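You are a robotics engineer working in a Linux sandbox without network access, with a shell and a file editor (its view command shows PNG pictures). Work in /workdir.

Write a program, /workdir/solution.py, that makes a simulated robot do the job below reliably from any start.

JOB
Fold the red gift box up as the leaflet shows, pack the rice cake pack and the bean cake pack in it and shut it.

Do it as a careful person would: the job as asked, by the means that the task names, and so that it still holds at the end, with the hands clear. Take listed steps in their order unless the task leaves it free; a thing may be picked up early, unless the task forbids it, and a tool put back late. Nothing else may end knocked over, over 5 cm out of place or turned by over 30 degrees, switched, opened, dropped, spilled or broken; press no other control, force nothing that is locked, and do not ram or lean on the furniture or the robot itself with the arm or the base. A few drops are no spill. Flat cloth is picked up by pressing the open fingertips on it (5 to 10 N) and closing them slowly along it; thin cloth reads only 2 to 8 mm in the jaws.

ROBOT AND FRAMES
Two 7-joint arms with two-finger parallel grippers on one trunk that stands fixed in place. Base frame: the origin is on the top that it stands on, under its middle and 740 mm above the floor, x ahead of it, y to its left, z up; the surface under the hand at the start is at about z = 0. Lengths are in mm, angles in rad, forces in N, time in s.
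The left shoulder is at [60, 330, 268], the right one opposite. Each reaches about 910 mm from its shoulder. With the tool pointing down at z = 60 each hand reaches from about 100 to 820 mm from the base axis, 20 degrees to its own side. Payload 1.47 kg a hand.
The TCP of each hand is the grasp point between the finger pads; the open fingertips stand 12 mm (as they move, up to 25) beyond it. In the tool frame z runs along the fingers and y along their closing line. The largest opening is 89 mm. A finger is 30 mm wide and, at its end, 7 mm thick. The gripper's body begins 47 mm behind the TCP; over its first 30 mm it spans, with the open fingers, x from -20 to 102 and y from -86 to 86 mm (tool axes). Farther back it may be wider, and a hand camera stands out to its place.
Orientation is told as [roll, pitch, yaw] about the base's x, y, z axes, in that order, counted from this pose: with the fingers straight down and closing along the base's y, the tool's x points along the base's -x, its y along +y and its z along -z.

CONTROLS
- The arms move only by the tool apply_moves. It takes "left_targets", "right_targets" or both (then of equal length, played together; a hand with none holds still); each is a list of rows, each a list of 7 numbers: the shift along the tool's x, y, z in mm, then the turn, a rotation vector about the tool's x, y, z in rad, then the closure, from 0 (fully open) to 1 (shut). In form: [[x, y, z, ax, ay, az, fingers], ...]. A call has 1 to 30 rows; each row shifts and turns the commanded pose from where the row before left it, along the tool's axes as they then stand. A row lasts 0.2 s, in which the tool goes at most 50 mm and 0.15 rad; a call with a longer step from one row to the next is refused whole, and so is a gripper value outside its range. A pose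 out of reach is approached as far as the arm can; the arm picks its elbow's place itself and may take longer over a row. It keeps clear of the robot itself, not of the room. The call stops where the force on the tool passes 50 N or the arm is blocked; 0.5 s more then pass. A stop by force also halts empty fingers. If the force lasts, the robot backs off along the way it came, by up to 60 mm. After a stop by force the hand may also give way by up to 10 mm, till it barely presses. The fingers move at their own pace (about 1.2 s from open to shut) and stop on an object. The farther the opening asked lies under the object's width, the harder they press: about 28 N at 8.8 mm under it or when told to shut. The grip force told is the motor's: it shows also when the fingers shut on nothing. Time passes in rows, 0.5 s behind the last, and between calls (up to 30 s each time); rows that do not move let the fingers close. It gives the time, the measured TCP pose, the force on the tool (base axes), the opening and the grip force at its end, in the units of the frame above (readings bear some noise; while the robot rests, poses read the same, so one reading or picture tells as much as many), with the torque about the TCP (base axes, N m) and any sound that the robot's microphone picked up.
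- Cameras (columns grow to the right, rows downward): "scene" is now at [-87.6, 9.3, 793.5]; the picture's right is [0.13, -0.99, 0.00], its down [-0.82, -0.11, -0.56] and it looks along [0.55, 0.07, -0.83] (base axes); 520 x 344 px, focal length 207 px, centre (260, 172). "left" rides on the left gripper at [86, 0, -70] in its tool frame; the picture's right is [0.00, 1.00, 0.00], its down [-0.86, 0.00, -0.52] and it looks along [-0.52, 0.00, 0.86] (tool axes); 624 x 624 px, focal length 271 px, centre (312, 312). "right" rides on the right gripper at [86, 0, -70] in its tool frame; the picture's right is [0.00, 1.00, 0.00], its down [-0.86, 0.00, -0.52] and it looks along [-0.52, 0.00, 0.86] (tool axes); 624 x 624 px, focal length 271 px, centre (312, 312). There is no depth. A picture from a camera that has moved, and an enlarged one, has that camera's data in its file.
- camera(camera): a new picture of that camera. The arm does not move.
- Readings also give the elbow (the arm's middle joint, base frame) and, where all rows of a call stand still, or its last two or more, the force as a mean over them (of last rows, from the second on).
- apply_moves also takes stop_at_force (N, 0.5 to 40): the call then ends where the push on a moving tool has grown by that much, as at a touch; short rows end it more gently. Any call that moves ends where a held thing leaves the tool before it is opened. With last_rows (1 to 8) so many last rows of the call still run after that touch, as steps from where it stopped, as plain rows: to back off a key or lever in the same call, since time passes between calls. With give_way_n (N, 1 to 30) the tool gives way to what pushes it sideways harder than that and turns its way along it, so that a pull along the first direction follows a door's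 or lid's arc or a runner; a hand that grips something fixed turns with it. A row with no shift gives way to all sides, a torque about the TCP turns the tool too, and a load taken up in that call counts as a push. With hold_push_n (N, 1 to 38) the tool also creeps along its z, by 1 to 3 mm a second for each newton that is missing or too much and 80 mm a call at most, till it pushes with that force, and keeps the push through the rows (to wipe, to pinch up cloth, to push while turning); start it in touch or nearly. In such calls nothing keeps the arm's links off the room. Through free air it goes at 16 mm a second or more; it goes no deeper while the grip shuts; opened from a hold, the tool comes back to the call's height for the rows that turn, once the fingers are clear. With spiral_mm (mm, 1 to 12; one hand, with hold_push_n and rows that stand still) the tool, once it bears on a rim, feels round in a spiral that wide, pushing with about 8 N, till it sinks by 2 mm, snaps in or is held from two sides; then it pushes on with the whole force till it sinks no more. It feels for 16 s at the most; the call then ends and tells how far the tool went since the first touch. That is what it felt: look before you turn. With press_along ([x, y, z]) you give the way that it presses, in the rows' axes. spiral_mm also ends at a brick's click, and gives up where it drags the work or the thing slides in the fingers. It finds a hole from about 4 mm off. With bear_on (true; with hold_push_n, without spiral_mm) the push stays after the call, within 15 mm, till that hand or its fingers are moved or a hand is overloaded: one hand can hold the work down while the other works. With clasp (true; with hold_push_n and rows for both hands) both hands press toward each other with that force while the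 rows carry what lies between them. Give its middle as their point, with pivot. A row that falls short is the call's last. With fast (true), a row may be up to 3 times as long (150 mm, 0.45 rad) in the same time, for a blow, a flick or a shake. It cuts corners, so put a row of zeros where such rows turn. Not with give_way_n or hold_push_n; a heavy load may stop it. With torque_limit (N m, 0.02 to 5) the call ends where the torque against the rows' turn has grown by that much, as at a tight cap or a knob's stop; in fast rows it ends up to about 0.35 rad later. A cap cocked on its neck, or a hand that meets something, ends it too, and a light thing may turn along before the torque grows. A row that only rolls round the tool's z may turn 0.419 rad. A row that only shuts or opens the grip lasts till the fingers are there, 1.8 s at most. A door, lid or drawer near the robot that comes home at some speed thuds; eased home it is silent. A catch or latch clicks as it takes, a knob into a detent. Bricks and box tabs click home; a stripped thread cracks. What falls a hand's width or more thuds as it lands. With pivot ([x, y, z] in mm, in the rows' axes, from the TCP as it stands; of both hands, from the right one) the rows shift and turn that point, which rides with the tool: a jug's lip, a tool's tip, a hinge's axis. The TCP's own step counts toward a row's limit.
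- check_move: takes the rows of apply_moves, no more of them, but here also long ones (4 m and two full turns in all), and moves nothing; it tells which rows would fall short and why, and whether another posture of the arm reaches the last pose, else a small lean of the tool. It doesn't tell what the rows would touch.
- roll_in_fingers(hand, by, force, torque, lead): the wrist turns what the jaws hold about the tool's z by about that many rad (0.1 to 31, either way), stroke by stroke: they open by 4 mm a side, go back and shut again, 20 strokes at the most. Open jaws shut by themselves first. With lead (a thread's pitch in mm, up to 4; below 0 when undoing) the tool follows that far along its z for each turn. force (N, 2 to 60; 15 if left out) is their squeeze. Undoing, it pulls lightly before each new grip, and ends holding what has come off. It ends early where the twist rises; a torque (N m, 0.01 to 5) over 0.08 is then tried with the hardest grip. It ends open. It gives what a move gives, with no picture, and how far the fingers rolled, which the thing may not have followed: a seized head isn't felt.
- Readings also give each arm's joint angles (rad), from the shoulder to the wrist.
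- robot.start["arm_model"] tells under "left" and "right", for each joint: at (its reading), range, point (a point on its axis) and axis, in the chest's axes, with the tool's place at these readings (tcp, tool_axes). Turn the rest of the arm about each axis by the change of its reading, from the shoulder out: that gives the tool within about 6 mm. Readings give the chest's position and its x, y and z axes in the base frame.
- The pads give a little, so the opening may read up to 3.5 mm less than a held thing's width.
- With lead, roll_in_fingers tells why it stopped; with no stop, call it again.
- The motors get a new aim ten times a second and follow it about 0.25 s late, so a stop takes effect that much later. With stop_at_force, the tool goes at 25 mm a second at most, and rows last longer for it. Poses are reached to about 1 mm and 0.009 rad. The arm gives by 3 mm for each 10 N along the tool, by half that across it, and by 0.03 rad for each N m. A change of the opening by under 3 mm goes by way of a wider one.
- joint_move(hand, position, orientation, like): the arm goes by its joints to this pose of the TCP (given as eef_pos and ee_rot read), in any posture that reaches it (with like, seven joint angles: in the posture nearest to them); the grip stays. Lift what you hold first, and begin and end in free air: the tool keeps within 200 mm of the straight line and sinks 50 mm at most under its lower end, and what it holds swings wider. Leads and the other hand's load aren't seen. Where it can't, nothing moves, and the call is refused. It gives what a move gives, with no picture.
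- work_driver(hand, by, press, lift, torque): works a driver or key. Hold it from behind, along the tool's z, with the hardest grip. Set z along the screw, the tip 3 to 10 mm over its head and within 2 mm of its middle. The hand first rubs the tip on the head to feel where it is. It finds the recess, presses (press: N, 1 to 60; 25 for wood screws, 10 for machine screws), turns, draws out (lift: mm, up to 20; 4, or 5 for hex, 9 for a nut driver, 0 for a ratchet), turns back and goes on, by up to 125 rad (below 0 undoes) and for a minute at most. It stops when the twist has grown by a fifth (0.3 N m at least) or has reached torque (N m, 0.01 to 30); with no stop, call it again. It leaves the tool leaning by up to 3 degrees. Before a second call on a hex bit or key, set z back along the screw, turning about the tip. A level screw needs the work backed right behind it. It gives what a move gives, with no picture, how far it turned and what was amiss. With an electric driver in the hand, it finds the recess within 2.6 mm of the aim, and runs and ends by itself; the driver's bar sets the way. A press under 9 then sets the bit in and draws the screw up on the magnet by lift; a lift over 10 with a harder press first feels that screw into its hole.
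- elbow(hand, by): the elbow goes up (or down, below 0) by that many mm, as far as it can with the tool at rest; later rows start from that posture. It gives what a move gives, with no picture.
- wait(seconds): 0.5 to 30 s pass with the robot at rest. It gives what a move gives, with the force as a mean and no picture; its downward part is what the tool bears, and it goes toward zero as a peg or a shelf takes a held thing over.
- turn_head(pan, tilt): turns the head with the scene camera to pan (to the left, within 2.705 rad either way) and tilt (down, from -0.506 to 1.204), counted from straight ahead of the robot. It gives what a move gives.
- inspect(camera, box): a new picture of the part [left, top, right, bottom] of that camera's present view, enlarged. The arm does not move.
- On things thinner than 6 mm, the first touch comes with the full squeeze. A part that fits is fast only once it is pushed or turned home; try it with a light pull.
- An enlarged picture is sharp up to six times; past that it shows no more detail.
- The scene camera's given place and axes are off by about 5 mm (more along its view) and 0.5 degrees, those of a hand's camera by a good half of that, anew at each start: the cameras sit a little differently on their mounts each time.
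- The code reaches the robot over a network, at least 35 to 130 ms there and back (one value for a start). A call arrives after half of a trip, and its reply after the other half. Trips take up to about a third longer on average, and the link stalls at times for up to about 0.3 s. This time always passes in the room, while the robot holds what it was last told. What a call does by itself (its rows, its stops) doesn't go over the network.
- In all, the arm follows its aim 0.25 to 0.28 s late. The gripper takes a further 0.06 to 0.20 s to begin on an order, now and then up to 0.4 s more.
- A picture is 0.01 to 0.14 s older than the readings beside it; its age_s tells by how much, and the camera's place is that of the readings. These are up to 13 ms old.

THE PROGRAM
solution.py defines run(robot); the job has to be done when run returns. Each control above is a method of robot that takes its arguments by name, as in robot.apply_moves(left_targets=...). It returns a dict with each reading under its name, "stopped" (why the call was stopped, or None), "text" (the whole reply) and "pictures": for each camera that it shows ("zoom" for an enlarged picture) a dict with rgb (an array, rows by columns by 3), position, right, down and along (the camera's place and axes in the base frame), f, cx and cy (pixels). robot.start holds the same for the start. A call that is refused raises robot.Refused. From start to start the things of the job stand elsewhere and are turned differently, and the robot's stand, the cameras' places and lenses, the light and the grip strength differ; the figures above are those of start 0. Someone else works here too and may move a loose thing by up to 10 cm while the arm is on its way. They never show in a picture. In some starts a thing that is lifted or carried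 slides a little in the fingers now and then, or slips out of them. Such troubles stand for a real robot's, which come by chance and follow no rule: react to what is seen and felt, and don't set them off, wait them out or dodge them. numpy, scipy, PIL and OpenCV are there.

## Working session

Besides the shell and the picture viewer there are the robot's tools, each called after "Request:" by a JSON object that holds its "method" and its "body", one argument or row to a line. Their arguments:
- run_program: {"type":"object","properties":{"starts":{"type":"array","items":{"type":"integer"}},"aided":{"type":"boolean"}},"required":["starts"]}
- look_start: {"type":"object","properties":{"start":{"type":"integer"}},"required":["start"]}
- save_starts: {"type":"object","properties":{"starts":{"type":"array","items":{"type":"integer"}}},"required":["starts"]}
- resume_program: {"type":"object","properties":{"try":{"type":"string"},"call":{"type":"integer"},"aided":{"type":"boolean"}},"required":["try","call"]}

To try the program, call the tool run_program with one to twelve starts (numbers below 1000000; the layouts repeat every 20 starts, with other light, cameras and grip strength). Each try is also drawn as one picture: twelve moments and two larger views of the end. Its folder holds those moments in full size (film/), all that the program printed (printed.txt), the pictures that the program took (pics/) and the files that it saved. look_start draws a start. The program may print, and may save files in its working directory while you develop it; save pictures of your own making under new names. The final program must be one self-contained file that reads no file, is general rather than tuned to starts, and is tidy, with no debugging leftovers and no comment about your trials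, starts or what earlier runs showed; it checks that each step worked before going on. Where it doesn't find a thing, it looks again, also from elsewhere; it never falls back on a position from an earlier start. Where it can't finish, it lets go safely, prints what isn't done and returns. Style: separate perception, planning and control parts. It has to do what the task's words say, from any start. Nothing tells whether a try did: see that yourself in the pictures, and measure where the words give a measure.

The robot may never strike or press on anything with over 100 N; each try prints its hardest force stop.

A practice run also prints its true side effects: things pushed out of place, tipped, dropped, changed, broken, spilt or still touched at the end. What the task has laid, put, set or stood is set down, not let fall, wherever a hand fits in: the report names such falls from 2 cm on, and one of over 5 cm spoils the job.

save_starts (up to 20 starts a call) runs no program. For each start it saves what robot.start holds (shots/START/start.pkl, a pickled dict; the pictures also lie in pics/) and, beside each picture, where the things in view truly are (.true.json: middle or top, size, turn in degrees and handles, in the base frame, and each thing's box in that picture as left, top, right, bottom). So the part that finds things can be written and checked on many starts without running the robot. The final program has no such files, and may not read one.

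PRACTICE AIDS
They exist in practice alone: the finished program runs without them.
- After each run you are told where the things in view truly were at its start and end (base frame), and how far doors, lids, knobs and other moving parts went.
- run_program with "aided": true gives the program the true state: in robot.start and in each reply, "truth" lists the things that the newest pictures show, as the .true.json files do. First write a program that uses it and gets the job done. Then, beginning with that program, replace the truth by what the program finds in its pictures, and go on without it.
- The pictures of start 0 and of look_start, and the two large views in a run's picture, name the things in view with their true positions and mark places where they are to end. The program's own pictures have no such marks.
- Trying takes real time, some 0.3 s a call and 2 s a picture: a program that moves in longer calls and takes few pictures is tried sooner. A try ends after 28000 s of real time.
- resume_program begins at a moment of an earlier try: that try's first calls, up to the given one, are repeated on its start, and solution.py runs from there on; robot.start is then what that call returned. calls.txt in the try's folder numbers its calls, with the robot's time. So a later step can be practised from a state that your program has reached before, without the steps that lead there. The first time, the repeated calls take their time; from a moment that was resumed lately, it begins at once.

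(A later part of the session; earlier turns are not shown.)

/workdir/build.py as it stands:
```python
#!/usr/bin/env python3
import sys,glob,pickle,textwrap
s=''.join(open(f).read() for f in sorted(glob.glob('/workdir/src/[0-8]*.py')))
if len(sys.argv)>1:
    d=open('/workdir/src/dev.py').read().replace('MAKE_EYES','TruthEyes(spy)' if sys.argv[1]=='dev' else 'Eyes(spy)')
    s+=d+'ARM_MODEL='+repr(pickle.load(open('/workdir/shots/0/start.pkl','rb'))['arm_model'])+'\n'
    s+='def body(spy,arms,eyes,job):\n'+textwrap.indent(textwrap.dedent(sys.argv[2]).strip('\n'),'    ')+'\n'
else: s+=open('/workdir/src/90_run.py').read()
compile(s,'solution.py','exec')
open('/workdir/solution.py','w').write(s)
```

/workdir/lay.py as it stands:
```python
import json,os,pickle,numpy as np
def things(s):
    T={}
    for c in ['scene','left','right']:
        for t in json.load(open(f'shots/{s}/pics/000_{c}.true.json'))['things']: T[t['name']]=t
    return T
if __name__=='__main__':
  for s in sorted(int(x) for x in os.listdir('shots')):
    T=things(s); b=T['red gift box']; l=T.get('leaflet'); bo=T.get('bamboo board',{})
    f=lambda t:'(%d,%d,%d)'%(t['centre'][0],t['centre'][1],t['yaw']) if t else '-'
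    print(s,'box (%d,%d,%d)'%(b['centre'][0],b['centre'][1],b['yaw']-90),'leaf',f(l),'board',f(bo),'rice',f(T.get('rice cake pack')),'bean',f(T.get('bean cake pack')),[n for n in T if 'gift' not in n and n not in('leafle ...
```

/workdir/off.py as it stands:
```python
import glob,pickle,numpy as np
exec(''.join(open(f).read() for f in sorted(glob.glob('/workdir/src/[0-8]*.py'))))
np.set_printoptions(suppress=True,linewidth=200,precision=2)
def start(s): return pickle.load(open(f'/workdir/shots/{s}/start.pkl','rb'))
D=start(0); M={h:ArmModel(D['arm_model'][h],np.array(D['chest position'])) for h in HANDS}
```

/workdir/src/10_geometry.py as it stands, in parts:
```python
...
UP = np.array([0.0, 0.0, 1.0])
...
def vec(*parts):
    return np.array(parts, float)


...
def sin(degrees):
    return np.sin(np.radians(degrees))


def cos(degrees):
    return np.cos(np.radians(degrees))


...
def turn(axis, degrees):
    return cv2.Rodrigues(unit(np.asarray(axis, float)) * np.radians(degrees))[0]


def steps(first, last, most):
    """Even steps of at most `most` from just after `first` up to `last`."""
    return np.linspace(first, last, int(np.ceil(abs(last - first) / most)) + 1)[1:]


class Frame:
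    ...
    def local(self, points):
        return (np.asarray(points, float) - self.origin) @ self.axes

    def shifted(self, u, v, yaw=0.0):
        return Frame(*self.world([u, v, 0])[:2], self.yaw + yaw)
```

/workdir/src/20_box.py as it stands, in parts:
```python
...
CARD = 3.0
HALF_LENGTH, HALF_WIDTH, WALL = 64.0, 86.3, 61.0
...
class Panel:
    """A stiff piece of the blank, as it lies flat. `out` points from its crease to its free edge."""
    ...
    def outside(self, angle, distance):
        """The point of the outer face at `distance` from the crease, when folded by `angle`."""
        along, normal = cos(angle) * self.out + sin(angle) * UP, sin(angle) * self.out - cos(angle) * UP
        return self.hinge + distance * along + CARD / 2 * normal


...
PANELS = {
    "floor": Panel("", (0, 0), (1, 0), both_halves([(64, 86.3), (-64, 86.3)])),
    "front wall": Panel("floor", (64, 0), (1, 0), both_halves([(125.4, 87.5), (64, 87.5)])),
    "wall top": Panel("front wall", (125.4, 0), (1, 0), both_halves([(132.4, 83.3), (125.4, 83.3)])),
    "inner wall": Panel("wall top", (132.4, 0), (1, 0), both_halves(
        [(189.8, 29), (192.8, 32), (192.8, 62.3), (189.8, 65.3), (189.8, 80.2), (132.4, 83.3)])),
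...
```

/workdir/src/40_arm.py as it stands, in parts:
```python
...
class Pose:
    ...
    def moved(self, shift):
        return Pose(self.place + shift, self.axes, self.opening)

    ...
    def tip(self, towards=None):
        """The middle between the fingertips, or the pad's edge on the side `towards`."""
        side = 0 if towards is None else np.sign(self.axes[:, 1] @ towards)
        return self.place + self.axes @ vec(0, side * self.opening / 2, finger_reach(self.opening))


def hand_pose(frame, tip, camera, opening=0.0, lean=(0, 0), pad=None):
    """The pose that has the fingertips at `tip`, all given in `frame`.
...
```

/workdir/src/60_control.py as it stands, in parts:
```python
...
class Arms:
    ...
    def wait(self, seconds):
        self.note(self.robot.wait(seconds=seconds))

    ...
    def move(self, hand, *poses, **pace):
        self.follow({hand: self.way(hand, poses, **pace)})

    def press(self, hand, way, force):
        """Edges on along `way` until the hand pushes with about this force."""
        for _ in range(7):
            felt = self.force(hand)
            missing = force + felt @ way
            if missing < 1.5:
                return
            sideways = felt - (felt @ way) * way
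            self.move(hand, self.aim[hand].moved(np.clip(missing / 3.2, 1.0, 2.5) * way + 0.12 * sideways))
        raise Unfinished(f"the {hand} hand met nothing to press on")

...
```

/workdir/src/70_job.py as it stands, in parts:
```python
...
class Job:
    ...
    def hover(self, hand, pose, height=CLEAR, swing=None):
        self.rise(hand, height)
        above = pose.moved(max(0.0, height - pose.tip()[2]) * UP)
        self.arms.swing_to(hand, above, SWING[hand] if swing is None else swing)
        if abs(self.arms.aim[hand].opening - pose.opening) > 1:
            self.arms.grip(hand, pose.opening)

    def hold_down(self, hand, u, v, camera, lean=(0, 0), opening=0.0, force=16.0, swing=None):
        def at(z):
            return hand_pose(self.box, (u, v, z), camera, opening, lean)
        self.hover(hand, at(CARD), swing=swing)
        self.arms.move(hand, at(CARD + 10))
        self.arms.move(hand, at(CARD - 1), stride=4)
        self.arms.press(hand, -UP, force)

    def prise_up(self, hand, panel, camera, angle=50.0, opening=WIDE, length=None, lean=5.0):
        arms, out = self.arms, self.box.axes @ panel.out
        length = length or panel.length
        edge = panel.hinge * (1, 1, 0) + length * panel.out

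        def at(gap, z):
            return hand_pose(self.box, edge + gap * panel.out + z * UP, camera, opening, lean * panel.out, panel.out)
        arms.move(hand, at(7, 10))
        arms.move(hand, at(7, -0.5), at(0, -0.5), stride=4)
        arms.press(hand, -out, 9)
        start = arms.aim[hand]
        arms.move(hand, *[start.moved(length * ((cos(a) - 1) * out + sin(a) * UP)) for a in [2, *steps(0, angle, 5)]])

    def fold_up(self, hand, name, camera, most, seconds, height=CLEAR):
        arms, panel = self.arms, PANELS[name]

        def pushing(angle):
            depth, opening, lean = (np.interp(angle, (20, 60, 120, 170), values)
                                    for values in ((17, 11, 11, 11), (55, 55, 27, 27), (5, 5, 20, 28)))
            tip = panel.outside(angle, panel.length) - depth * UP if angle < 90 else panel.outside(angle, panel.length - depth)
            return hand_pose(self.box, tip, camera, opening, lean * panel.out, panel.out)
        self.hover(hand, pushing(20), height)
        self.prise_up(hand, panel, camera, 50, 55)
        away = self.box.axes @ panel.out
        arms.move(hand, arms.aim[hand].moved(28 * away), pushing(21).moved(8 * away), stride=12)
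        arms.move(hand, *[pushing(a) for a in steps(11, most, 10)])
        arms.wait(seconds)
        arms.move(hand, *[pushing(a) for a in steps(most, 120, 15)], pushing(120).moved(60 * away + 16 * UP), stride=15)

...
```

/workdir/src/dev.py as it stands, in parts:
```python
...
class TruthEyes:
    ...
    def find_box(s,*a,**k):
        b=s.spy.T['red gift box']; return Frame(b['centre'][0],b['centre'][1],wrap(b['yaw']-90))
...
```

Request:
{"method": "resume_program", "body": {
  "try": "028_start9",
  "call": 169,
  "aided": true
}}

```text
start 9: the program ran to its end; ended at 341 s after 33 calls; force stops 0; side effects: gift back is still touched; gift flap is still touched; picture: runs/030_start9/film.png
truly, at the start (base frame, mm): red gift box middle [316.0, 162.0, 2.0], turned 96.0 degrees; rice cake pack middle [705.0, 223.0, 17.0], turned 180.0 degrees; red gift box inside top [314.0, 162.0, 3.0], turned 96.0 degrees; bean cake pack middle [705.0, 123.0, 17.0], turned 180.0 degrees; leaflet middle [313.0, -99.0, 133.0], turned -175.0 degrees; red gift box left front ear middle [418.0, 55.0, 2.0], turned to -0.0 degrees (shut 90.0, open 0.0); red gift box left side middle [329.0, 45.0, 2.0], turned to -0.0 degrees (shut 90.0, open 0.0); red gift box right front ear middle [393.0, 288.0, 2.0], turned to -0.0 degrees (shut 90.0, open 0.0); red gift box wall top middle [444.0, 176.0, 2.0], turned to -0.0 degrees (shut 90.0, open 0.0); red gift box front wall middle [410.0, 172.0, 2.0], turned to -0.0 degrees (shut 90.0, open 0.0); red gift box inner wall middle [477.0, 180.0, 2.0], turned to -0.0 degrees (shut 90.0, open 0.0); red gift box left back ear middle [239.0, 36.0, 2.0], turned to 0.0 degrees (shut 90.0, open 0.0); red gift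 box right side middle [303.0, 278.0, 2.0], turned to -0.0 degrees (shut 90.0, open 0.0); red gift box back wall middle [222.0, 152.0, 2.0], turned to -0.0 degrees (shut 90.0, open 0.0); red gift box right back ear middle [214.0, 268.0, 2.0], turned to 0.0 degrees (shut 90.0, open 0.0); bamboo board middle [705.0, 173.0, 6.0], turned 180.0 degrees
truly, at the end (base frame, mm): red gift box middle [495.0, 219.0, 2.0], turned 95.0 degrees; rice cake pack middle [705.0, 223.0, 17.0], turned 180.0 degrees; red gift box inside top [494.0, 218.0, 3.0], turned 95.0 degrees; bean cake pack middle [705.0, 123.0, 17.0], turned 180.0 degrees; red gift box lid flap middle [228.0, 194.0, 2.0], turned to 0.2 degrees (shut 90.0, open 0.0); red gift box back wall middle [401.0, 210.0, 2.0], turned to -0.0 degrees (shut 90.0, open 0.0); red gift box lid middle [312.0, 202.0, 2.0], turned to 0.1 degrees (shut 90.0, open 0.0); red gift box right back ear middle [429.0, 270.0, 32.0], turned to 88.4 degrees (shut 90.0, open 0.0); red gift box left back ear middle [439.0, 155.0, 33.0], turned to 87.1 degrees (shut 90.0, open 0.0); red gift box right lid wing middle [302.0, 279.0, 23.0], turned to 99.9 degrees (shut 90.0, open 0.0); red gift box left lid wing middle [316.0, 123.0, 23.0], turned to 100.0 degrees (shut 90.0, open 0.0); red gift box right side middle [487.0, 305.0, 32.0], turned to 89.6 degrees (shut 90.0, open 0.0); red gift box left side middle [503.0, 132.0, 32.0], turned to 88.7 degrees (shut 90.0, open 0.0); red gift box inner wall middle [552.0, 224.0, 34.0], turned to 99.1 degrees (shut 90.0, open 0.0); red gift box wall top middle [556.0, 224.0, 63.0], turned to 80.1 degrees (shut 90.0, open 0.0); red gift box front wall middle [559.0, 225.0, 32.0], turned to 89.6 degrees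 (shut 90.0, open 0.0)
truly, parts that move: red gift box left front ear turns from 90 (shut) to 0 (open) degrees: -0 at the start, -0 to -0 on the way, -0 at the end; red gift box left side turns from 90 (shut) to 0 (open) degrees: -0 at the start, -0 to 88.7 on the way, 88.7 at the end; red gift box right front ear turns from 90 (shut) to 0 (open) degrees: -0 at the start, -0 to -0 on the way, -0 at the end; red gift box wall top turns from 90 (shut) to 0 (open) degrees: -0 at the start, -0 to 80.2 on the way, 80.1 at the end; red gift box front wall turns from 90 (shut) to 0 (open) degrees: -0 at the start, -0 to 89.6 on the way, 89.6 at the end; red gift box inner wall turns from 90 (shut) to 0 (open) degrees: -0 at the start, -0 to 99.1 on the way, 99.1 at the end; red gift box left back ear turns from 90 (shut) to 0 (open) degrees: 0 at the start, 0 to 87.1 on the way, 87.1 at the end; red gift box right side turns from 90 (shut) to 0 (open) degrees: -0 at the start, -0 to 89.7 on the way, 89.6 at the end
FAILED the right hand met nothing to press on
33 {'sR': 89, 'sL': 90, 'wt': 80, 'beR': 87, 'beL': 88, 'iw': 99, 'fw': 90, 'bw': 0, 'wL': 100, 'wR': 100, 'lid': 0, 'fl': 0, 'box': '495,219,2,y5,t0'}
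```

```bash
cd /workdir && ./lg
```

```text
/workdir/runs/030_start9
1 292 hover L 285,231,153 w29 F0,0,-1 o0 sR=89 sL=90 wt=80 beR=87 beL=88 iw=99 fw=90 wL=100 box=490,218,2,y5,t0
2 294 hover L 285,231,153 w0 F-1,-1,0 o0 
3 295 hold_down L 286,230,36 w0 F0,0,0 o0 
4 296 hold_down L 286,230,30 w0 F-14,-1,30 o0 box=491,218,2,y5,t0
5 298 hover R 298,94,152 w0 F0,0,-1 o29 
6 300 hover R 298,94,152 w55 F0,-1,0 o30 
7 301 prise_up R 299,85,35 w55 F0,1,0 o33 
8 302 prise_up R 298,91,25 w56 F1,-3,2 o34 
9 303 press R 298,91,24 w56 F0,-4,2 o33 
10 304 press R 299,92,24 w56 F-1,-8,3 o34 
11 305 press R 299,92,24 w56 F0,-8,2 o33 
12 307 prise_up R 297,112,65 w56 F0,-6,4 o32 wR=51
13 309 fold_up R 298,87,26 w55 F0,0,1 o33 wR=22
14 313 fold_up R 293,160,40 w26 F2,0,3 o32 wR=171 box=492,218,2,y5,t0
15 318 fold_up R 292,159,39 w26 F1,0,2 o32 wR=172
16 320 fold_up R 298,82,81 w27 F0,0,0 o32 wR=100
17 321 rise R 298,83,153 w27 F0,-1,1 o30 
18 322 rise L 284,230,153 w0 F0,1,0 o0 
19 325 hover L 369,213,153 w0 F0,-1,0 o0 
20 326 hold_down L 368,212,36 w0 F0,-1,0 o0 
21 327 hold_down L 368,212,29 w0 F-6,1,14 o0 
22 328 press L 368,212,29 w0 F-4,2,17 o0 
23 331 hover R 225,194,107 w27 F0,-1,0 o16 
24 333 hover R 225,194,107 w55 F0,0,-1 o16 
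25 334 prise_up R 215,193,34 w55 F1,1,0 o15 
26 335 prise_up R 222,195,24 w55 F-1,0,2 o15 
27 336 press R 223,194,25 w55 F-3,1,3 o15 
28 337 press R 224,194,24 w55 F-3,0,2 o16 
29 338 press R 225,195,24 w55 F-5,-1,2 o14 box=493,218,2,y5,t0
30 338 press R 225,195,24 w55 F-6,-2,2 o15 
31 339 press R 226,194,24 w55 F-5,0,1 o13 box=494,218,2,y5,t0
32 340 press R 227,195,24 w56 F-6,-1,1 o12 box=495,218,2,y5,t0
33 341 press R 227,195,24 w56 F-8,0,1 o13 box=495,219,2,y5,t0
FAILED the right hand met nothing to press on
```

```bash
cd /workdir && python3 - <<'E'
s=open('src/70_job.py').read()
s=s.replace('''opening=0.0, force=16.0, swing=None):
        def at(z):
            return hand_pose(self.box, (u, v, z), camera, opening, lean)
''','''opening=0.0, force=19.0, swing=None):
        def at(z):
            pose = hand_pose(self.box, (u, v, z), camera, opening, lean)
            return pose.moved(np.abs(pose.axes[2, :2]) @ (13, 4) * UP)
''')
s=s.replace('''at(CARD - 1), stride=4)''','''at(CARD - 4.5), stride=4)''')
s=s.replace('''        start = arms.aim[hand]
        arms.move(hand, *[start.moved(length''','''        start, felt = arms.aim[hand], (self.box.local(arms.pose(hand).tip(out)) - edge) @ panel.out
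        print("felt", felt, (self.eyes.find_box().origin - self.box.origin) @ out)
        self.box = self.box.shifted(*felt * panel.out[:2])
        arms.move(hand, *[start.moved(length''')
open('src/70_job.py','w').write(s)
s=open('src/60_control.py').read()
s=s.replace("for _ in range(7):","for _ in range(10):")
open('src/60_control.py','w').write(s)
E
./build.py dev "
arms.aim['left'].opening=0; arms.aim['right'].opening=27
job.leaflet,job.board=Frame(313,-99,5),Frame(705,173,180)
job.fold_flap(); job.rise('right'); job.rise('left'); snap(spy)
"
```

```text
(no output)
```

Request:
{"method": "resume_program", "body": {
  "try": "030_start9",
  "call": 187,
  "aided": true
}}

```text
start 9: the program ran to its end; ended at 362 s after 25 calls; force stops 0; side effects: none; picture: runs/031_start9/film.png
truly, at the start (base frame, mm): red gift box middle [316.0, 162.0, 2.0], turned 96.0 degrees; rice cake pack middle [705.0, 223.0, 17.0], turned 180.0 degrees; red gift box inside top [314.0, 162.0, 3.0], turned 96.0 degrees; bean cake pack middle [705.0, 123.0, 17.0], turned 180.0 degrees; leaflet middle [313.0, -99.0, 133.0], turned -175.0 degrees; red gift box left front ear middle [418.0, 55.0, 2.0], turned to -0.0 degrees (shut 90.0, open 0.0); red gift box left side middle [329.0, 45.0, 2.0], turned to -0.0 degrees (shut 90.0, open 0.0); red gift box right front ear middle [393.0, 288.0, 2.0], turned to -0.0 degrees (shut 90.0, open 0.0); red gift box wall top middle [444.0, 176.0, 2.0], turned to -0.0 degrees (shut 90.0, open 0.0); red gift box front wall middle [410.0, 172.0, 2.0], turned to -0.0 degrees (shut 90.0, open 0.0); red gift box inner wall middle [477.0, 180.0, 2.0], turned to -0.0 degrees (shut 90.0, open 0.0); red gift box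 left back ear middle [239.0, 36.0, 2.0], turned to 0.0 degrees (shut 90.0, open 0.0); red gift box right side middle [303.0, 278.0, 2.0], turned to -0.0 degrees (shut 90.0, open 0.0); red gift box back wall middle [222.0, 152.0, 2.0], turned to -0.0 degrees (shut 90.0, open 0.0); red gift box right back ear middle [214.0, 268.0, 2.0], turned to 0.0 degrees (shut 90.0, open 0.0); bamboo board middle [705.0, 173.0, 6.0], turned 180.0 degrees
truly, at the end (base frame, mm): red gift box middle [496.0, 219.0, 2.0], turned 95.0 degrees; rice cake pack middle [705.0, 223.0, 17.0], turned 180.0 degrees; red gift box inside top [495.0, 219.0, 3.0], turned 95.0 degrees; bean cake pack middle [705.0, 123.0, 17.0], turned 180.0 degrees; red gift box lid flap middle [260.0, 198.0, 27.0], turned to 101.9 degrees (shut 90.0, open 0.0); red gift box right back ear middle [430.0, 270.0, 32.0], turned to 88.4 degrees (shut 90.0, open 0.0); red gift box left back ear middle [439.0, 156.0, 33.0], turned to 87.1 degrees (shut 90.0, open 0.0); red gift box back wall middle [402.0, 211.0, 2.0], turned to -0.0 degrees (shut 90.0, open 0.0); red gift box right lid wing middle [303.0, 280.0, 23.0], turned to 99.9 degrees (shut 90.0, open 0.0); red gift box lid middle [313.0, 203.0, 2.0], turned to 0.0 degrees (shut 90.0, open 0.0); red gift box left lid wing middle [317.0, 125.0, 23.0], turned to 99.9 degrees (shut 90.0, open 0.0); red gift box right side middle [489.0, 305.0, 32.0], turned to 89.6 degrees (shut 90.0, open 0.0); red gift box left side middle [504.0, 132.0, 32.0], turned to 88.7 degrees (shut 90.0, open 0.0); red gift box wall top middle [557.0, 224.0, 63.0], turned to 80.1 degrees (shut 90.0, open 0.0); red gift box inner wall middle [553.0, 224.0, 34.0], turned to 99.1 degrees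 (shut 90.0, open 0.0); red gift box front wall middle [560.0, 224.0, 32.0], turned to 89.6 degrees (shut 90.0, open 0.0)
truly, parts that move: red gift box left front ear turns from 90 (shut) to 0 (open) degrees: -0 at the start, -0 to -0 on the way, -0 at the end; red gift box left side turns from 90 (shut) to 0 (open) degrees: -0 at the start, -0 to 88.7 on the way, 88.7 at the end; red gift box right front ear turns from 90 (shut) to 0 (open) degrees: -0 at the start, -0 to -0 on the way, -0 at the end; red gift box wall top turns from 90 (shut) to 0 (open) degrees: -0 at the start, -0 to 80.2 on the way, 80.1 at the end; red gift box front wall turns from 90 (shut) to 0 (open) degrees: -0 at the start, -0 to 89.6 on the way, 89.6 at the end; red gift box inner wall turns from 90 (shut) to 0 (open) degrees: -0 at the start, -0 to 99.1 on the way, 99.1 at the end; red gift box left back ear turns from 90 (shut) to 0 (open) degrees: 0 at the start, 0 to 87.1 on the way, 87.1 at the end; red gift box right side turns from 90 (shut) to 0 (open) degrees: -0 at the start, -0 to 89.7 on the way, 89.6 at the end
felt -4.401744654541744 -2.988584094275237
25 {'wR': 100, 'wL': 100, 'lid': 0, 'fl': 102, 'beL': 88, 'bw': 0, 'beR': 87, 'sR': 89, 'sL': 90, 'wt': 80, 'iw': 99, 'fw': 90, 'box': '496,219,2,y5,t0'}
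```

```bash
cd /workdir && ./lg
```

```text
/workdir/runs/031_start9
1 325 hover L 370,213,153 w0 F0,0,-1 o0 wR=100 wL=100 beL=88 beR=87 sR=89 sL=90 wt=80 iw=99 box=492,218,2,y5,t0
2 326 hold_down L 368,213,40 w0 F0,1,-1 o0 fw=90
3 327 hold_down L 369,212,29 w0 F-3,2,10 o0 
4 328 press L 369,212,29 w0 F-6,0,20 o0 
5 332 hover R 225,195,107 w27 F0,0,1 o20 
6 333 hover R 225,195,107 w55 F1,0,0 o19 
7 334 prise_up R 215,193,34 w55 F0,-1,-1 o19 
8 336 prise_up R 222,195,25 w55 F-2,0,2 o19 
9 336 press R 223,194,25 w55 F-2,-1,3 o19 
10 337 press R 223,195,24 w56 F-4,0,2 o19 
11 338 press R 225,195,24 w56 F-5,0,2 o17 box=493,218,2,y5,t0
12 339 press R 225,195,24 w56 F-5,0,2 o18 
13 340 press R 226,194,24 w56 F-7,-1,0 o17 box=494,218,2,y5,t0
14 340 press R 226,194,24 w56 F-7,-1,1 o16 box=495,218,2,y5,t0
15 341 press R 227,195,24 w56 F-7,-1,1 o17 
16 342 press R 228,195,24 w56 F-8,-1,1 o15 
17 345 prise_up R 250,197,66 w56 F-5,0,1 o12 lid=1 fl=49 box=499,219,2,y5,t0
18 347 fold_up R 222,195,27 w55 F0,0,0 o12 lid=0 fl=20
19 351 fold_up R 295,201,38 w28 F-3,-1,5 o13 fl=172
20 357 fold_up R 295,201,37 w28 F-2,-2,5 o12 
21 360 fold_up R 219,194,82 w27 F0,0,0 o13 fl=102
22 360 rise R 218,193,154 w27 F1,0,0 o13 
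23 362 rise L 369,214,154 w0 F0,-2,0 o0 box=496,219,2,y5,t0
24 camera scene 
25 inspect scene 
```

```bash
cd /workdir
python3 - <<'E'
s=open('src/70_job.py').read()
s=s.rstrip('\n')+'''

    def tipped(self, angle, u, v, z):
        """Where a point of the tray is when the tray is tipped back over the back wall's crease."""
        hinge = PANELS["back wall"].hinge
        return hinge + turn(V, -angle) @ (vec(u, v, z) - hinge)

    def tip_tray(self):
        arms = self.arms

        def pushing(angle, gap=0.0):
            ball = self.tipped(angle, HALF_LENGTH + CARD / 2 + 7 + gap, 30, 44)
            pose = hand_pose(self.box, ball, 90, 0, (25, 5))
            return pose.moved(4 * pose.axes[:, 2])
        self.hover("left", pushing(0, 10), 100, swing=0)
        arms.move("left", pushing(0, 10))
        arms.move("left", *[pushing(a) for a in steps(-6, 30, 6)])
        arms.move("left", *[pushing(a) for a in steps(30, 60, 6)])
        arms.move("left", *[pushing(a) for a in steps(60, 90, 6)])
        arms.wait(2)
        arms.move("left", *[pushing(a) for a in steps(90, 45, 9)], pushing(45, 20))

    def lay_tray(self, first=65):
        def pressing(angle):
            return hand_pose(self.box, self.tipped(angle, 30, HALF_WIDTH, 64), 90, 0)
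        self.hover("left", pressing(first), 190)
        self.arms.move("left", *[pressing(a) for a in steps(first + 6, 30, 6)])
        self.arms.move("left", *[pressing(a) for a in steps(30, 0, 6)])


'''
open('src/70_job.py','w').write(s)
E
./build.py dev "
arms.aim['left'].opening=0; arms.aim['right'].opening=27
job.leaflet,job.board=Frame(313,-99,5),Frame(705,173,180)
job.carry(Frame(400,210,5))
job.hold_lid('right'); job.box=eyes.find_box(); job.tip_tray(); snap(spy); job.rise('right',200); job.stand_by('right'); snap(spy); job.lay_tray(); job.rise('left'); snap(spy)
"
```

```text
(no output)
```

Request:
{"method": "resume_program", "body": {
  "try": "031_start9",
  "call": 210,
  "aided": true
}}

```text
start 9: the program ran to its end; ended at 409 s after 32 calls; force stops 0; side effects: none; picture: runs/032_start9/film.png
truly, at the start (base frame, mm): red gift box middle [316.0, 162.0, 2.0], turned 96.0 degrees; rice cake pack middle [705.0, 223.0, 17.0], turned 180.0 degrees; red gift box inside top [314.0, 162.0, 3.0], turned 96.0 degrees; bean cake pack middle [705.0, 123.0, 17.0], turned 180.0 degrees; leaflet middle [313.0, -99.0, 133.0], turned -175.0 degrees; red gift box left front ear middle [418.0, 55.0, 2.0], turned to -0.0 degrees (shut 90.0, open 0.0); red gift box left side middle [329.0, 45.0, 2.0], turned to -0.0 degrees (shut 90.0, open 0.0); red gift box right front ear middle [393.0, 288.0, 2.0], turned to -0.0 degrees (shut 90.0, open 0.0); red gift box wall top middle [444.0, 176.0, 2.0], turned to -0.0 degrees (shut 90.0, open 0.0); red gift box front wall middle [410.0, 172.0, 2.0], turned to -0.0 degrees (shut 90.0, open 0.0); red gift box inner wall middle [477.0, 180.0, 2.0], turned to -0.0 degrees (shut 90.0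, open 0.0); red gift box left back ear middle [239.0, 36.0, 2.0], turned to 0.0 degrees (shut 90.0, open 0.0); red gift box right side middle [303.0, 278.0, 2.0], turned to -0.0 degrees (shut 90.0, open 0.0); red gift box back wall middle [222.0, 152.0, 2.0], turned to -0.0 degrees (shut 90.0, open 0.0); red gift box right back ear middle [214.0, 268.0, 2.0], turned to 0.0 degrees (shut 90.0, open 0.0); bamboo board middle [705.0, 173.0, 6.0], turned 180.0 degrees
truly, at the end (base frame, mm): red gift box middle [403.0, 210.0, 2.0], turned 95.0 degrees; rice cake pack middle [705.0, 223.0, 17.0], turned 180.0 degrees; red gift box inside top [401.0, 210.0, 3.0], turned 95.0 degrees; bean cake pack middle [705.0, 123.0, 17.0], turned 180.0 degrees; red gift box right side middle [395.0, 297.0, 32.0], turned to 89.7 degrees (shut 90.0, open 0.0); red gift box wall top middle [464.0, 216.0, 63.0], turned to 79.8 degrees (shut 90.0, open 0.0); red gift box right front ear middle [458.0, 273.0, 32.0], turned to 89.6 degrees (shut 90.0, open 0.0); red gift box inner wall middle [460.0, 216.0, 34.0], turned to 99.4 degrees (shut 90.0, open 0.0); red gift box front wall middle [467.0, 216.0, 32.0], turned to 89.6 degrees (shut 90.0, open 0.0); red gift box right back ear middle [336.0, 262.0, 32.0], turned to 87.6 degrees (shut 90.0, open 0.0); red gift box right lid wing middle [250.0, 275.0, 95.0], turned to 99.9 degrees (shut 90.0, open 0.0); red gift box left front ear middle [469.0, 159.0, 33.0], turned to 89.6 degrees (shut 90.0, open 0.0); red gift box back wall middle [315.0, 202.0, 21.0], turned to 38.7 degrees (shut 90.0, open 0.0); red gift box left side middle [411.0, 124.0, 32.0], turned to 88.7 degrees (shut 90.0, open 0.0); red gift box left back ear middle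 [346.0, 147.0, 33.0], turned to 86.4 degrees (shut 90.0, open 0.0); red gift box lid middle [246.0, 196.0, 77.0], turned to 0.1 degrees (shut 90.0, open 0.0)
truly, parts that move: red gift box left front ear turns from 90 (shut) to 0 (open) degrees: -0 at the start, -0 to 89.6 on the way, 89.6 at the end; red gift box left side turns from 90 (shut) to 0 (open) degrees: -0 at the start, -0 to 88.7 on the way, 88.7 at the end; red gift box right front ear turns from 90 (shut) to 0 (open) degrees: -0 at the start, -0 to 89.6 on the way, 89.6 at the end; red gift box wall top turns from 90 (shut) to 0 (open) degrees: -0 at the start, -0 to 80.2 on the way, 79.8 at the end; red gift box front wall turns from 90 (shut) to 0 (open) degrees: -0 at the start, -0 to 89.6 on the way, 89.6 at the end; red gift box inner wall turns from 90 (shut) to 0 (open) degrees: -0 at the start, -0 to 99.4 on the way, 99.4 at the end; red gift box left back ear turns from 90 (shut) to 0 (open) degrees: 0 at the start, 0 to 90 on the way, 86.4 at the end; red gift box right side turns from 90 (shut) to 0 (open) degrees: -0 at the start, -0 to 89.8 on the way, 89.7 at the end
32 {'fl': 102, 'beL': 88, 'beR': 86, 'bw': 39, 'wL': 100, 'lid': 0, 'wR': 100, 'sL': 90, 'sR': 89, 'wt': 80, 'iw': 99, 'fw': 90, 'feL': 90, 'feR': 90, 'box': '403,210,2,y5,t0'}
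```

```bash
cd /workdir && ./lg
```

```text
/workdir/runs/032_start9
1 363 hover L 489,306,151 w0 F0,0,-1 o0 fl=102 beL=88 beR=87 wL=100 wR=100 sL=90 sR=89 wt=80 iw=99 box=496,219,2,y5,t0
2 365 hover L 488,305,151 w60 F1,0,0 o0 
3 366 take_side L 489,303,50 w60 F0,0,-1 o0 
4 368 take_side L 488,304,50 w3 F0,0,0 o0 box=497,217,2,y5,t0
5 370 carry L 394,295,50 w3 F0,0,3 o0 box=403,209,2,y5,t0
6 372 let_go L 394,295,50 w50 F0,0,0 o0 box=402,209,2,y5,t0
7 373 rise L 393,295,153 w50 F0,0,-1 o0 
8 375 hover R 203,161,152 w27 F0,0,1 o0 
9 376 hover R 203,161,153 w0 F1,0,0 o0 
10 378 hold_down R 202,161,41 w0 F0,0,0 o0 
11 379 hold_down R 202,162,30 w0 F-1,-2,11 o0 
12 380 press R 202,162,30 w0 F-3,-4,16 o0 
13 380 press R 202,162,30 w0 F-3,-7,19 o0 
14 383 hover L 490,249,122 w50 F1,0,-1 o18 
15 385 hover L 490,249,122 w0 F0,0,-1 o18 
16 386 tip_tray L 490,248,63 w0 F0,0,0 o17 
17 388 tip_tray L 442,245,127 w0 F3,0,2 o17 bw=22 lid=7 box=393,209,40,y5,t29
18 389 tip_tray L 375,239,160 w0 F2,1,2 o17 bw=58 lid=4 box=368,207,63,y5,t62
19 391 tip_tray L 301,233,157 w0 F0,0,2 o17 beL=90 beR=90 bw=90 lid=3 box=334,204,69,y5,t94
20 393 tip_tray L 301,233,157 w0 F0,1,2 o17 
21 395 tip_tray L 423,244,161 w0 F0,0,1 o17 beL=88 beR=86 bw=41 lid=0 box=387,209,43,y5,t41
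22 camera scene fw=90
23 inspect scene 
24 397 rise R 201,161,222 w0 F0,0,0 o0 
25 401 hover R 455,63,224 w0 F-1,0,0 o0 
26 inspect scene 
27 402 rise L 423,243,212 w0 F1,0,0 o1 
28 404 hover L 314,287,214 w0 F0,-1,0 o0 
29 406 lay_tray L 382,294,127 w0 F-1,-1,0 o0 bw=38 box=394,210,33,y5,t30
30 408 lay_tray L 426,298,88 w0 F0,0,0 o0 bw=39 box=403,210,2,y5,t0
31 409 rise L 425,296,155 w0 F0,0,0 o0 
32 inspect scene feL=90 feR=90
```

```bash
cd /workdir && python3 - <<'E'
s=open('src/70_job.py').read()
s=s.replace('''opening=0.0, force=19.0, swing=None):''','''opening=0.0, force=19.0, swing=None, height=CARD):''')
s=s.replace('''        self.hover(hand, at(CARD), swing=swing)
        self.arms.move(hand, at(CARD + 10))
        self.arms.move(hand, at(CARD - 4.5), stride=4)''','''        self.hover(hand, at(height), swing=swing)
        self.arms.move(hand, at(height + 10))
        self.arms.move(hand, at(height - force / 3.6), stride=4)''')
s=s.rstrip('\n')+'''

    def shut(self):
        arms = self.arms
        self.hold_down("left", 62, 50, 90, lean=(22, 12), force=8, height=64.5, swing=50)
        self.box = self.eyes.find_box()

        def pushing(wall, lid):
            panel = Panel("", (0, 0), (-1, 0), [(-118.5, 0)])
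            panel.hinge = vec(-HALF_LENGTH - WALL * cos(wall), -25, CARD / 2 + WALL * sin(wall))
            angle = wall + lid
            edge = panel.outside(angle, 118.5) - 22 * UP if angle < 90 else panel.outside(angle, 118.5 - 22)
            pose = hand_pose(self.box, edge, 180, 20, (-8, -3))
            return pose.moved(15 * pose.axes[:, 0])
        self.pushing = pushing
        self.hover("right", pushing(25, 0).moved(-15 * self.box.axes[:, 0]), 215)
        arms.move("right", pushing(25, 0).moved(-15 * self.box.axes[:, 0]))
        last = np.array((25, 0))
        for nxt in [(42, 0), (60, 12), (75, 25), (85, 38), (87, 48), (88, 58), (89, 64), (89, 70), (90, 77), (90, 84), (90, 89)]:
            arms.move("right", *[pushing(*(last + k * (nxt - last))) for k in (.25, .5, .75, 1)])
            last = np.array(nxt)


'''
open('src/70_job.py','w').write(s)
E
./build.py dev "
arms.aim['left'].opening=0; arms.aim['right'].opening=0
job.shut(); snap(spy)
arms.press('right',-UP,6); arms.press('right',-UP,10); arms.wait(3); job.rise('right'); arms.wait(2); job.rise('left'); arms.wait(5); snap(spy)
"
```

```text
(no output)
```

Request:
{"method": "resume_program", "body": {
  "try": "032_start9",
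  "call": 241,
  "aided": true
}}

```text
start 9: the program ran to its end; ended at 458 s after 34 calls; force stops 0; side effects: gift lid is still touched; picture: runs/033_start9/film.png
truly, at the start (base frame, mm): red gift box middle [316.0, 162.0, 2.0], turned 96.0 degrees; rice cake pack middle [705.0, 223.0, 17.0], turned 180.0 degrees; red gift box inside top [314.0, 162.0, 3.0], turned 96.0 degrees; bean cake pack middle [705.0, 123.0, 17.0], turned 180.0 degrees; leaflet middle [313.0, -99.0, 133.0], turned -175.0 degrees; red gift box left front ear middle [418.0, 55.0, 2.0], turned to -0.0 degrees (shut 90.0, open 0.0); red gift box left side middle [329.0, 45.0, 2.0], turned to -0.0 degrees (shut 90.0, open 0.0); red gift box right front ear middle [393.0, 288.0, 2.0], turned to -0.0 degrees (shut 90.0, open 0.0); red gift box wall top middle [444.0, 176.0, 2.0], turned to -0.0 degrees (shut 90.0, open 0.0); red gift box front wall middle [410.0, 172.0, 2.0], turned to -0.0 degrees (shut 90.0, open 0.0); red gift box inner wall middle [477.0, 180.0, 2.0], turned to -0.0 degrees (shut 90.0, open 0.0); red gift box left back ear middle [239.0, 36.0, 2.0], turned to 0.0 degrees (shut 90.0, open 0.0); red gift box right side middle [303.0, 278.0, 2.0], turned to -0.0 degrees (shut 90.0, open 0.0); red gift box back wall middle [222.0, 152.0, 2.0], turned to -0.0 degrees (shut 90.0, open 0.0); red gift box right back ear middle [214.0, 268.0, 2.0], turned to 0.0 degrees (shut 90.0, open 0.0); bamboo board middle [705.0, 173.0, 6.0], turned 180.0 degrees
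truly, at the end (base frame, mm): red gift box middle [406.0, 208.0, 2.0], turned 99.0 degrees; rice cake pack middle [705.0, 223.0, 17.0], turned 180.0 degrees; red gift box inside top [404.0, 207.0, 3.0], turned 99.0 degrees; bean cake pack middle [705.0, 123.0, 17.0], turned 180.0 degrees; red gift box lid flap middle [442.0, 213.0, 105.0], turned to 101.5 degrees (shut 90.0, open 0.0); red gift box lid middle [384.0, 204.0, 96.0], turned to 61.5 degrees (shut 90.0, open 0.0); red gift box left lid wing middle [410.0, 129.0, 80.0], turned to 99.8 degrees (shut 90.0, open 0.0); red gift box right lid wing middle [387.0, 284.0, 80.0], turned to 99.8 degrees (shut 90.0, open 0.0); red gift box inner wall middle [462.0, 216.0, 34.0], turned to 99.6 degrees (shut 90.0, open 0.0); red gift box front wall middle [469.0, 217.0, 32.0], turned to 89.6 degrees (shut 90.0, open 0.0); red gift box left front ear middle [474.0, 160.0, 32.0], turned to 89.6 degrees (shut 90.0, open 0.0); red gift box left side middle [418.0, 122.0, 32.0], turned to 89.7 degrees (shut 90.0, open 0.0); red gift box right side middle [393.0, 293.0, 32.0], turned to 89.7 degrees (shut 90.0, open 0.0); red gift box left back ear middle [354.0, 142.0, 32.0], turned to 89.2 degrees (shut 90.0, open 0.0); red gift box back wall middle [339.0, 198.0, 32.0], turned to 83.9 degrees (shut 90.0, open 0.0); red gift box right back ear middle [337.0, 255.0, 32.0], turned to 89.2 degrees (shut 90.0, open 0.0)
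truly, parts that move: red gift box left front ear turns from 90 (shut) to 0 (open) degrees: -0 at the start, -0 to 90.8 on the way, 89.6 at the end; red gift box left side turns from 90 (shut) to 0 (open) degrees: -0 at the start, -0 to 89.7 on the way, 89.7 at the end; red gift box right front ear turns from 90 (shut) to 0 (open) degrees: -0 at the start, -0 to -0 on the way, -0 at the end; red gift box wall top turns from 90 (shut) to 0 (open) degrees: -0 at the start, -0 to 80.1 on the way, 79.6 at the end; red gift box front wall turns from 90 (shut) to 0 (open) degrees: -0 at the start, -0 to 90.4 on the way, 89.6 at the end; red gift box inner wall turns from 90 (shut) to 0 (open) degrees: -0 at the start, -0 to 99.6 on the way, 99.6 at the end; red gift box left back ear turns from 90 (shut) to 0 (open) degrees: 0 at the start, 0 to 90 on the way, 89.2 at the end; red gift box right side turns from 90 (shut) to 0 (open) degrees: -0 at the start, -0 to 89.7 on the way, 89.7 at the end
34 {'wt': 80, 'iw': 100, 'beL': 89, 'wL': 100, 'feR': 90, 'bw': 84, 'sR': 90, 'beR': 89, 'lid': 62, 'fl': 102, 'wR': 100, 'sL': 90, 'fw': 90, 'box': '406,208,2,y9,t0'}
```

```bash
cd /workdir && ./lg
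```

```text
/workdir/runs/033_start9
1 413 hover L 469,271,151 w0 F0,0,-1 o0 wt=80 iw=99 beL=88 wL=100 feR=90 bw=39 sR=89 beR=86 fl=102 wR=100 box=403,210,2,y5,t0
2 414 hold_down L 470,270,100 w0 F0,0,-1 o0 
3 416 hold_down L 470,270,90 w0 F-1,0,5 o0 box=403,210,2,y5,t1
4 416 press L 470,270,90 w0 F0,-1,6 o0 
5 417 press L 470,270,90 w0 F-1,0,7 o0 
6 418 rise R 455,63,240 w0 F0,0,0 o7 box=403,211,2,y5,t1
7 421 hover R 145,161,240 w0 F-1,0,0 o7 
8 423 hover R 145,161,240 w20 F0,1,0 o6 
9 424 shut R 145,162,77 w20 F0,0,0 o7 
10 426 shut R 189,166,121 w20 F0,0,0 o7 bw=40
11 427 shut R 255,170,167 w20 F0,1,0 o6 bw=64 beR=88 lid=3 box=404,210,2,y5,t1
12 428 shut R 324,176,178 w20 F0,1,-1 o6 beL=89 bw=86 beR=89 lid=5
13 430 shut R 370,180,166 w20 F0,-1,2 o6 beL=90 bw=90 beR=90 lid=28 box=406,209,2,y7,t1
14 431 shut R 387,182,155 w20 F-2,0,0 o7 lid=41
15 432 shut R 400,183,141 w20 F-2,1,2 o6 iw=100 lid=53
16 434 shut R 407,184,130 w20 F-1,-1,2 o6 lid=61 fl=103 box=407,209,2,y7,t0
17 435 shut R 411,184,122 w19 F-2,2,2 o6 lid=67 fl=102
18 437 shut R 417,185,108 w20 F-1,0,1 o6 lid=76 fl=104 box=407,208,2,y8,t0
19 438 shut R 418,186,101 w20 F-4,-2,7 o5 lid=81 fl=106
20 439 shut R 420,185,90 w20 F-1,1,3 o5 lid=91 fl=102
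21 camera scene sL=90
22 inspect scene fw=90
23 440 press R 420,185,88 w20 F0,2,2 o5 sR=90 lid=92
24 441 press R 419,185,87 w20 F0,1,2 o6 lid=94 fl=101
25 442 press R 419,186,87 w20 F-1,0,4 o6 
26 442 press R 419,186,87 w20 F-1,0,6 o5 fl=102
27 443 press R 419,186,87 w20 F-2,-2,7 o5 
28 444 press R 419,186,87 w21 F-2,-2,9 o6 
29 448 body R 419,186,87 w21 F-2,-3,9 o4 
30 449 rise R 419,185,154 w20 F0,0,1 o4 beL=89 bw=84 beR=89 lid=62
31 451 body R 419,185,154 w20 F0,0,0 o5 lid=61
32 452 rise L 469,270,152 w0 F-1,0,0 o0 lid=62 box=406,208,2,y9,t0
33 458 body L 469,270,152 w0 F0,0,0 o0 
34 inspect scene 
```

```bash
cd /workdir
python3 - <<'E'
s=open('src/70_job.py').read()
i=s.index('    def shut(self)')
s=s[:i]+'''    def shut(self):
        arms = self.arms
        self.hold_down("left", 65, 62, 90, lean=(22, 14), force=15, height=64.5, swing=50)
        self.box = self.eyes.find_box()

        def on_lid(wall, lid, along):
            panel = Panel("", (0, 0), (-1, 0), [(-118.5, 0)])
            panel.hinge = vec(-HALF_LENGTH - WALL * cos(wall), -30, CARD / 2 + WALL * sin(wall))
            return panel.outside(wall + lid, along)

        def on_flap(lid, flap, along):
            panel = Panel("", (0, 0), (-1, 0), [(-118.5, 0)])
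            panel.hinge = vec(-HALF_LENGTH + 118.5 * sin(lid), -30, CARD / 2 + WALL + 118.5 * cos(lid))
            return panel.outside(90 + lid + flap, along)

        def pushing(wall, lid, along, lean, gap=0.0):
            slope = wall + lid
            edge = on_lid(wall, lid, along) if slope + lean > 95 else on_lid(wall, lid, 118.5) + 18 * vec(sin(lean), 0, -cos(lean))
            pose = hand_pose(self.box, edge - gap * U, -90, 0, (-lean, 0))
            return pose.moved(self.box.axes @ (-7 * vec(cos(lean), 0, sin(lean))))

        def straddling(lid, flap):
            rear, front = on_lid(90, lid, 70), on_flap(lid, flap, 33)
            chord = front - rear
            return hand_pose(self.box, rear, -90, np.linalg.norm(chord), (-np.degrees(np.arctan2(chord[2], chord[0])), 0), pad=-U)
        self.hover("right", pushing(25, 0, 0, 25, 15), 200)
        arms.move("right", pushing(25, 0, 0, 25, 15))
        last = np.array((25, 0, 100, 25))
        for nxt in [(45, 0, 100, 25), (70, 2, 100, 30), (88, 6, 95, 32), (90, 28, 84, 36), (90, 48, 77, 42)]:
            arms.move("right", *[pushing(*(last + k * (nxt - last))) for k in (.25, .5, .75, 1)])
            last = np.array(nxt)
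        rear = on_lid(90, 48, 70)
        arms.move("right", *[hand_pose(self.box, rear, -90, w, (-45, 0), pad=-U) for w in steps(0, 80, 8)])
        last = np.array((48, 0))
        for nxt in [(48, 50), (50, 80), (52, 100), (57, 108), (64, 108), (68, 106), (72, 104)]:
            arms.move("right", *[straddling(*(last + k * (nxt - last))) for k in (.25, .5, .75, 1)])
            last = np.array(nxt)
        arms.move("right", straddling(73, 80), straddling(74, 40), straddling(76, 0), stride=6)
        for a in (82, 87, 91):
            arms.move("right", straddling(a, -15), stride=4)


'''
open('src/70_job.py','w').write(s)
E
./build.py dev "
arms.aim['left'].opening=0; arms.aim['right'].opening=27
job.fold_flap(100,.5); job.stand_by('right'); job.rise('left'); job.box=eyes.find_box()
job.carry(Frame(400,210,5))
job.hold_lid('right'); job.box=eyes.find_box(); job.tip_tray(); job.rise('right',200); job.stand_by('right'); job.lay_tray(); job.rise('left'); job.box=eyes.find_box()
job.shut(); snap(spy)
arms.wait(3); job.rise('right',170); arms.wait(2); job.rise('left'); arms.wait(5); snap(spy)
"; sed -i 's/for a in steps(most, 120, 15)\], pushing(120).moved/for a in steps(most, most - 30, 15)], pushing(min(120, most - 30)).moved/' src/70_job.py solution.py
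```

```text
(no output)
```

Request:
{"method": "resume_program", "body": {
  "try": "030_start9",
  "call": 187,
  "aided": true
}}

```text
start 9: the program ran to its end; ended at 419 s after 63 calls; force stops 0; side effects: gift front is still touched; picture: runs/034_start9/film.png
truly, at the start (base frame, mm): red gift box middle [316.0, 162.0, 2.0], turned 96.0 degrees; rice cake pack middle [705.0, 223.0, 17.0], turned 180.0 degrees; red gift box inside top [314.0, 162.0, 3.0], turned 96.0 degrees; bean cake pack middle [705.0, 123.0, 17.0], turned 180.0 degrees; leaflet middle [313.0, -99.0, 133.0], turned -175.0 degrees; red gift box left front ear middle [418.0, 55.0, 2.0], turned to -0.0 degrees (shut 90.0, open 0.0); red gift box left side middle [329.0, 45.0, 2.0], turned to -0.0 degrees (shut 90.0, open 0.0); red gift box right front ear middle [393.0, 288.0, 2.0], turned to -0.0 degrees (shut 90.0, open 0.0); red gift box wall top middle [444.0, 176.0, 2.0], turned to -0.0 degrees (shut 90.0, open 0.0); red gift box front wall middle [410.0, 172.0, 2.0], turned to -0.0 degrees (shut 90.0, open 0.0); red gift box inner wall middle [477.0, 180.0, 2.0], turned to -0.0 degrees (shut 90.0, open 0.0); red gift box left back ear middle [239.0, 36.0, 2.0], turned to 0.0 degrees (shut 90.0, open 0.0); red gift box right side middle [303.0, 278.0, 2.0], turned to -0.0 degrees (shut 90.0, open 0.0); red gift box back wall middle [222.0, 152.0, 2.0], turned to -0.0 degrees (shut 90.0, open 0.0); red gift box right back ear middle [214.0, 268.0, 2.0], turned to 0.0 degrees (shut 90.0, open 0.0); bamboo board middle [705.0, 173.0, 6.0], turned 180.0 degrees
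truly, at the end (base frame, mm): red gift box middle [397.0, 210.0, 5.0], turned 97.0 degrees; rice cake pack middle [705.0, 223.0, 17.0], turned 180.0 degrees; red gift box inside top [395.0, 210.0, 6.0], turned 97.0 degrees; bean cake pack middle [705.0, 123.0, 17.0], turned 180.0 degrees; red gift box wall top middle [460.0, 218.0, 63.0], turned to 79.6 degrees (shut 90.0, open 0.0); red gift box front wall middle [462.0, 218.0, 32.0], turned to 89.6 degrees (shut 90.0, open 0.0); red gift box inner wall middle [455.0, 218.0, 34.0], turned to 99.7 degrees (shut 90.0, open 0.0); red gift box right side middle [388.0, 297.0, 35.0], turned to 89.6 degrees (shut 90.0, open 0.0); red gift box right back ear middle [330.0, 260.0, 38.0], turned to 87.6 degrees (shut 90.0, open 0.0); red gift box left side middle [409.0, 124.0, 35.0], turned to 88.7 degrees (shut 90.0, open 0.0); red gift box back wall middle [310.0, 200.0, 28.0], turned to 37.7 degrees (shut 90.0, open 0.0); red gift box left back ear middle [343.0, 146.0, 39.0], turned to 86.4 degrees (shut 90.0, open 0.0); red gift box left lid wing middle [264.0, 115.0, 105.0], turned to 99.9 degrees (shut 90.0, open 0.0); red gift box right lid wing middle [245.0, 271.0, 105.0], turned to 99.9 degrees (shut 90.0, open 0.0); red gift box lid middle [243.0, 192.0, 86.0], turned to 0.1 degrees (shut 90.0, open 0.0); leaflet middle [313.0, -99.0, 133.0], turned -175.0 degrees
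truly, parts that move: red gift box left front ear turns from 90 (shut) to 0 (open) degrees: -0 at the start, -0 to -0 on the way, -0 at the end; red gift box left side turns from 90 (shut) to 0 (open) degrees: -0 at the start, -0 to 88.7 on the way, 88.7 at the end; red gift box right front ear turns from 90 (shut) to 0 (open) degrees: -0 at the start, -0 to -0 on the way, -0 at the end; red gift box wall top turns from 90 (shut) to 0 (open) degrees: -0 at the start, -0 to 80.2 on the way, 79.6 at the end; red gift box front wall turns from 90 (shut) to 0 (open) degrees: -0 at the start, -0 to 89.6 on the way, 89.6 at the end; red gift box inner wall turns from 90 (shut) to 0 (open) degrees: -0 at the start, -0 to 99.7 on the way, 99.7 at the end; red gift box left back ear turns from 90 (shut) to 0 (open) degrees: 0 at the start, 0 to 90 on the way, 86.4 at the end; red gift box right side turns from 90 (shut) to 0 (open) degrees: -0 at the start, -0 to 89.6 on the way, 89.6 at the end
felt -4.139630895257483 -2.988584094275237
FAILED the left hand met nothing to press on
63 {'wR': 100, 'wL': 100, 'lid': 0, 'fl': 48, 'beL': 88, 'bw': 38, 'beR': 86, 'sR': 89, 'sL': 90, 'wt': 80, 'iw': 100, 'box': '397,210,5,y7,t3'}
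```

```bash
cd /workdir && ./lg "fl=|shut|body|FAIL|bw="
```

```text
/workdir/runs/034_start9
15 343 prise_up R 249,197,66 w55 F-3,1,1 o13 fl=48 box=499,218,2,y5,t0
16 345 fold_up R 222,194,26 w55 F0,-1,0 o13 fl=19
17 347 fold_up R 270,199,72 w37 F-3,1,0 o13 fl=94
19 350 fold_up R 196,191,81 w50 F0,0,0 o14 lid=1 fl=48
39 384 tip_tray L 441,246,127 w0 F4,0,3 o15 lid=7 bw=23 box=392,209,40,y5,t30
40 385 tip_tray L 373,240,160 w0 F1,1,1 o16 lid=4 bw=59 box=366,207,63,y5,t63
41 387 tip_tray L 300,233,157 w0 F1,1,2 o17 lid=3 beL=90 bw=90 beR=90 box=333,204,69,y5,t94
43 391 tip_tray L 423,245,160 w0 F0,0,0 o16 lid=0 beL=88 bw=41 beR=86 box=385,209,43,y5,t41
48 402 lay_tray L 380,294,127 w0 F0,0,1 o0 bw=37 box=393,209,33,y5,t30
49 404 lay_tray L 423,298,88 w0 F-1,0,0 o0 bw=38 box=402,210,2,y5,t0
FAILED the left hand met nothing to press on
```

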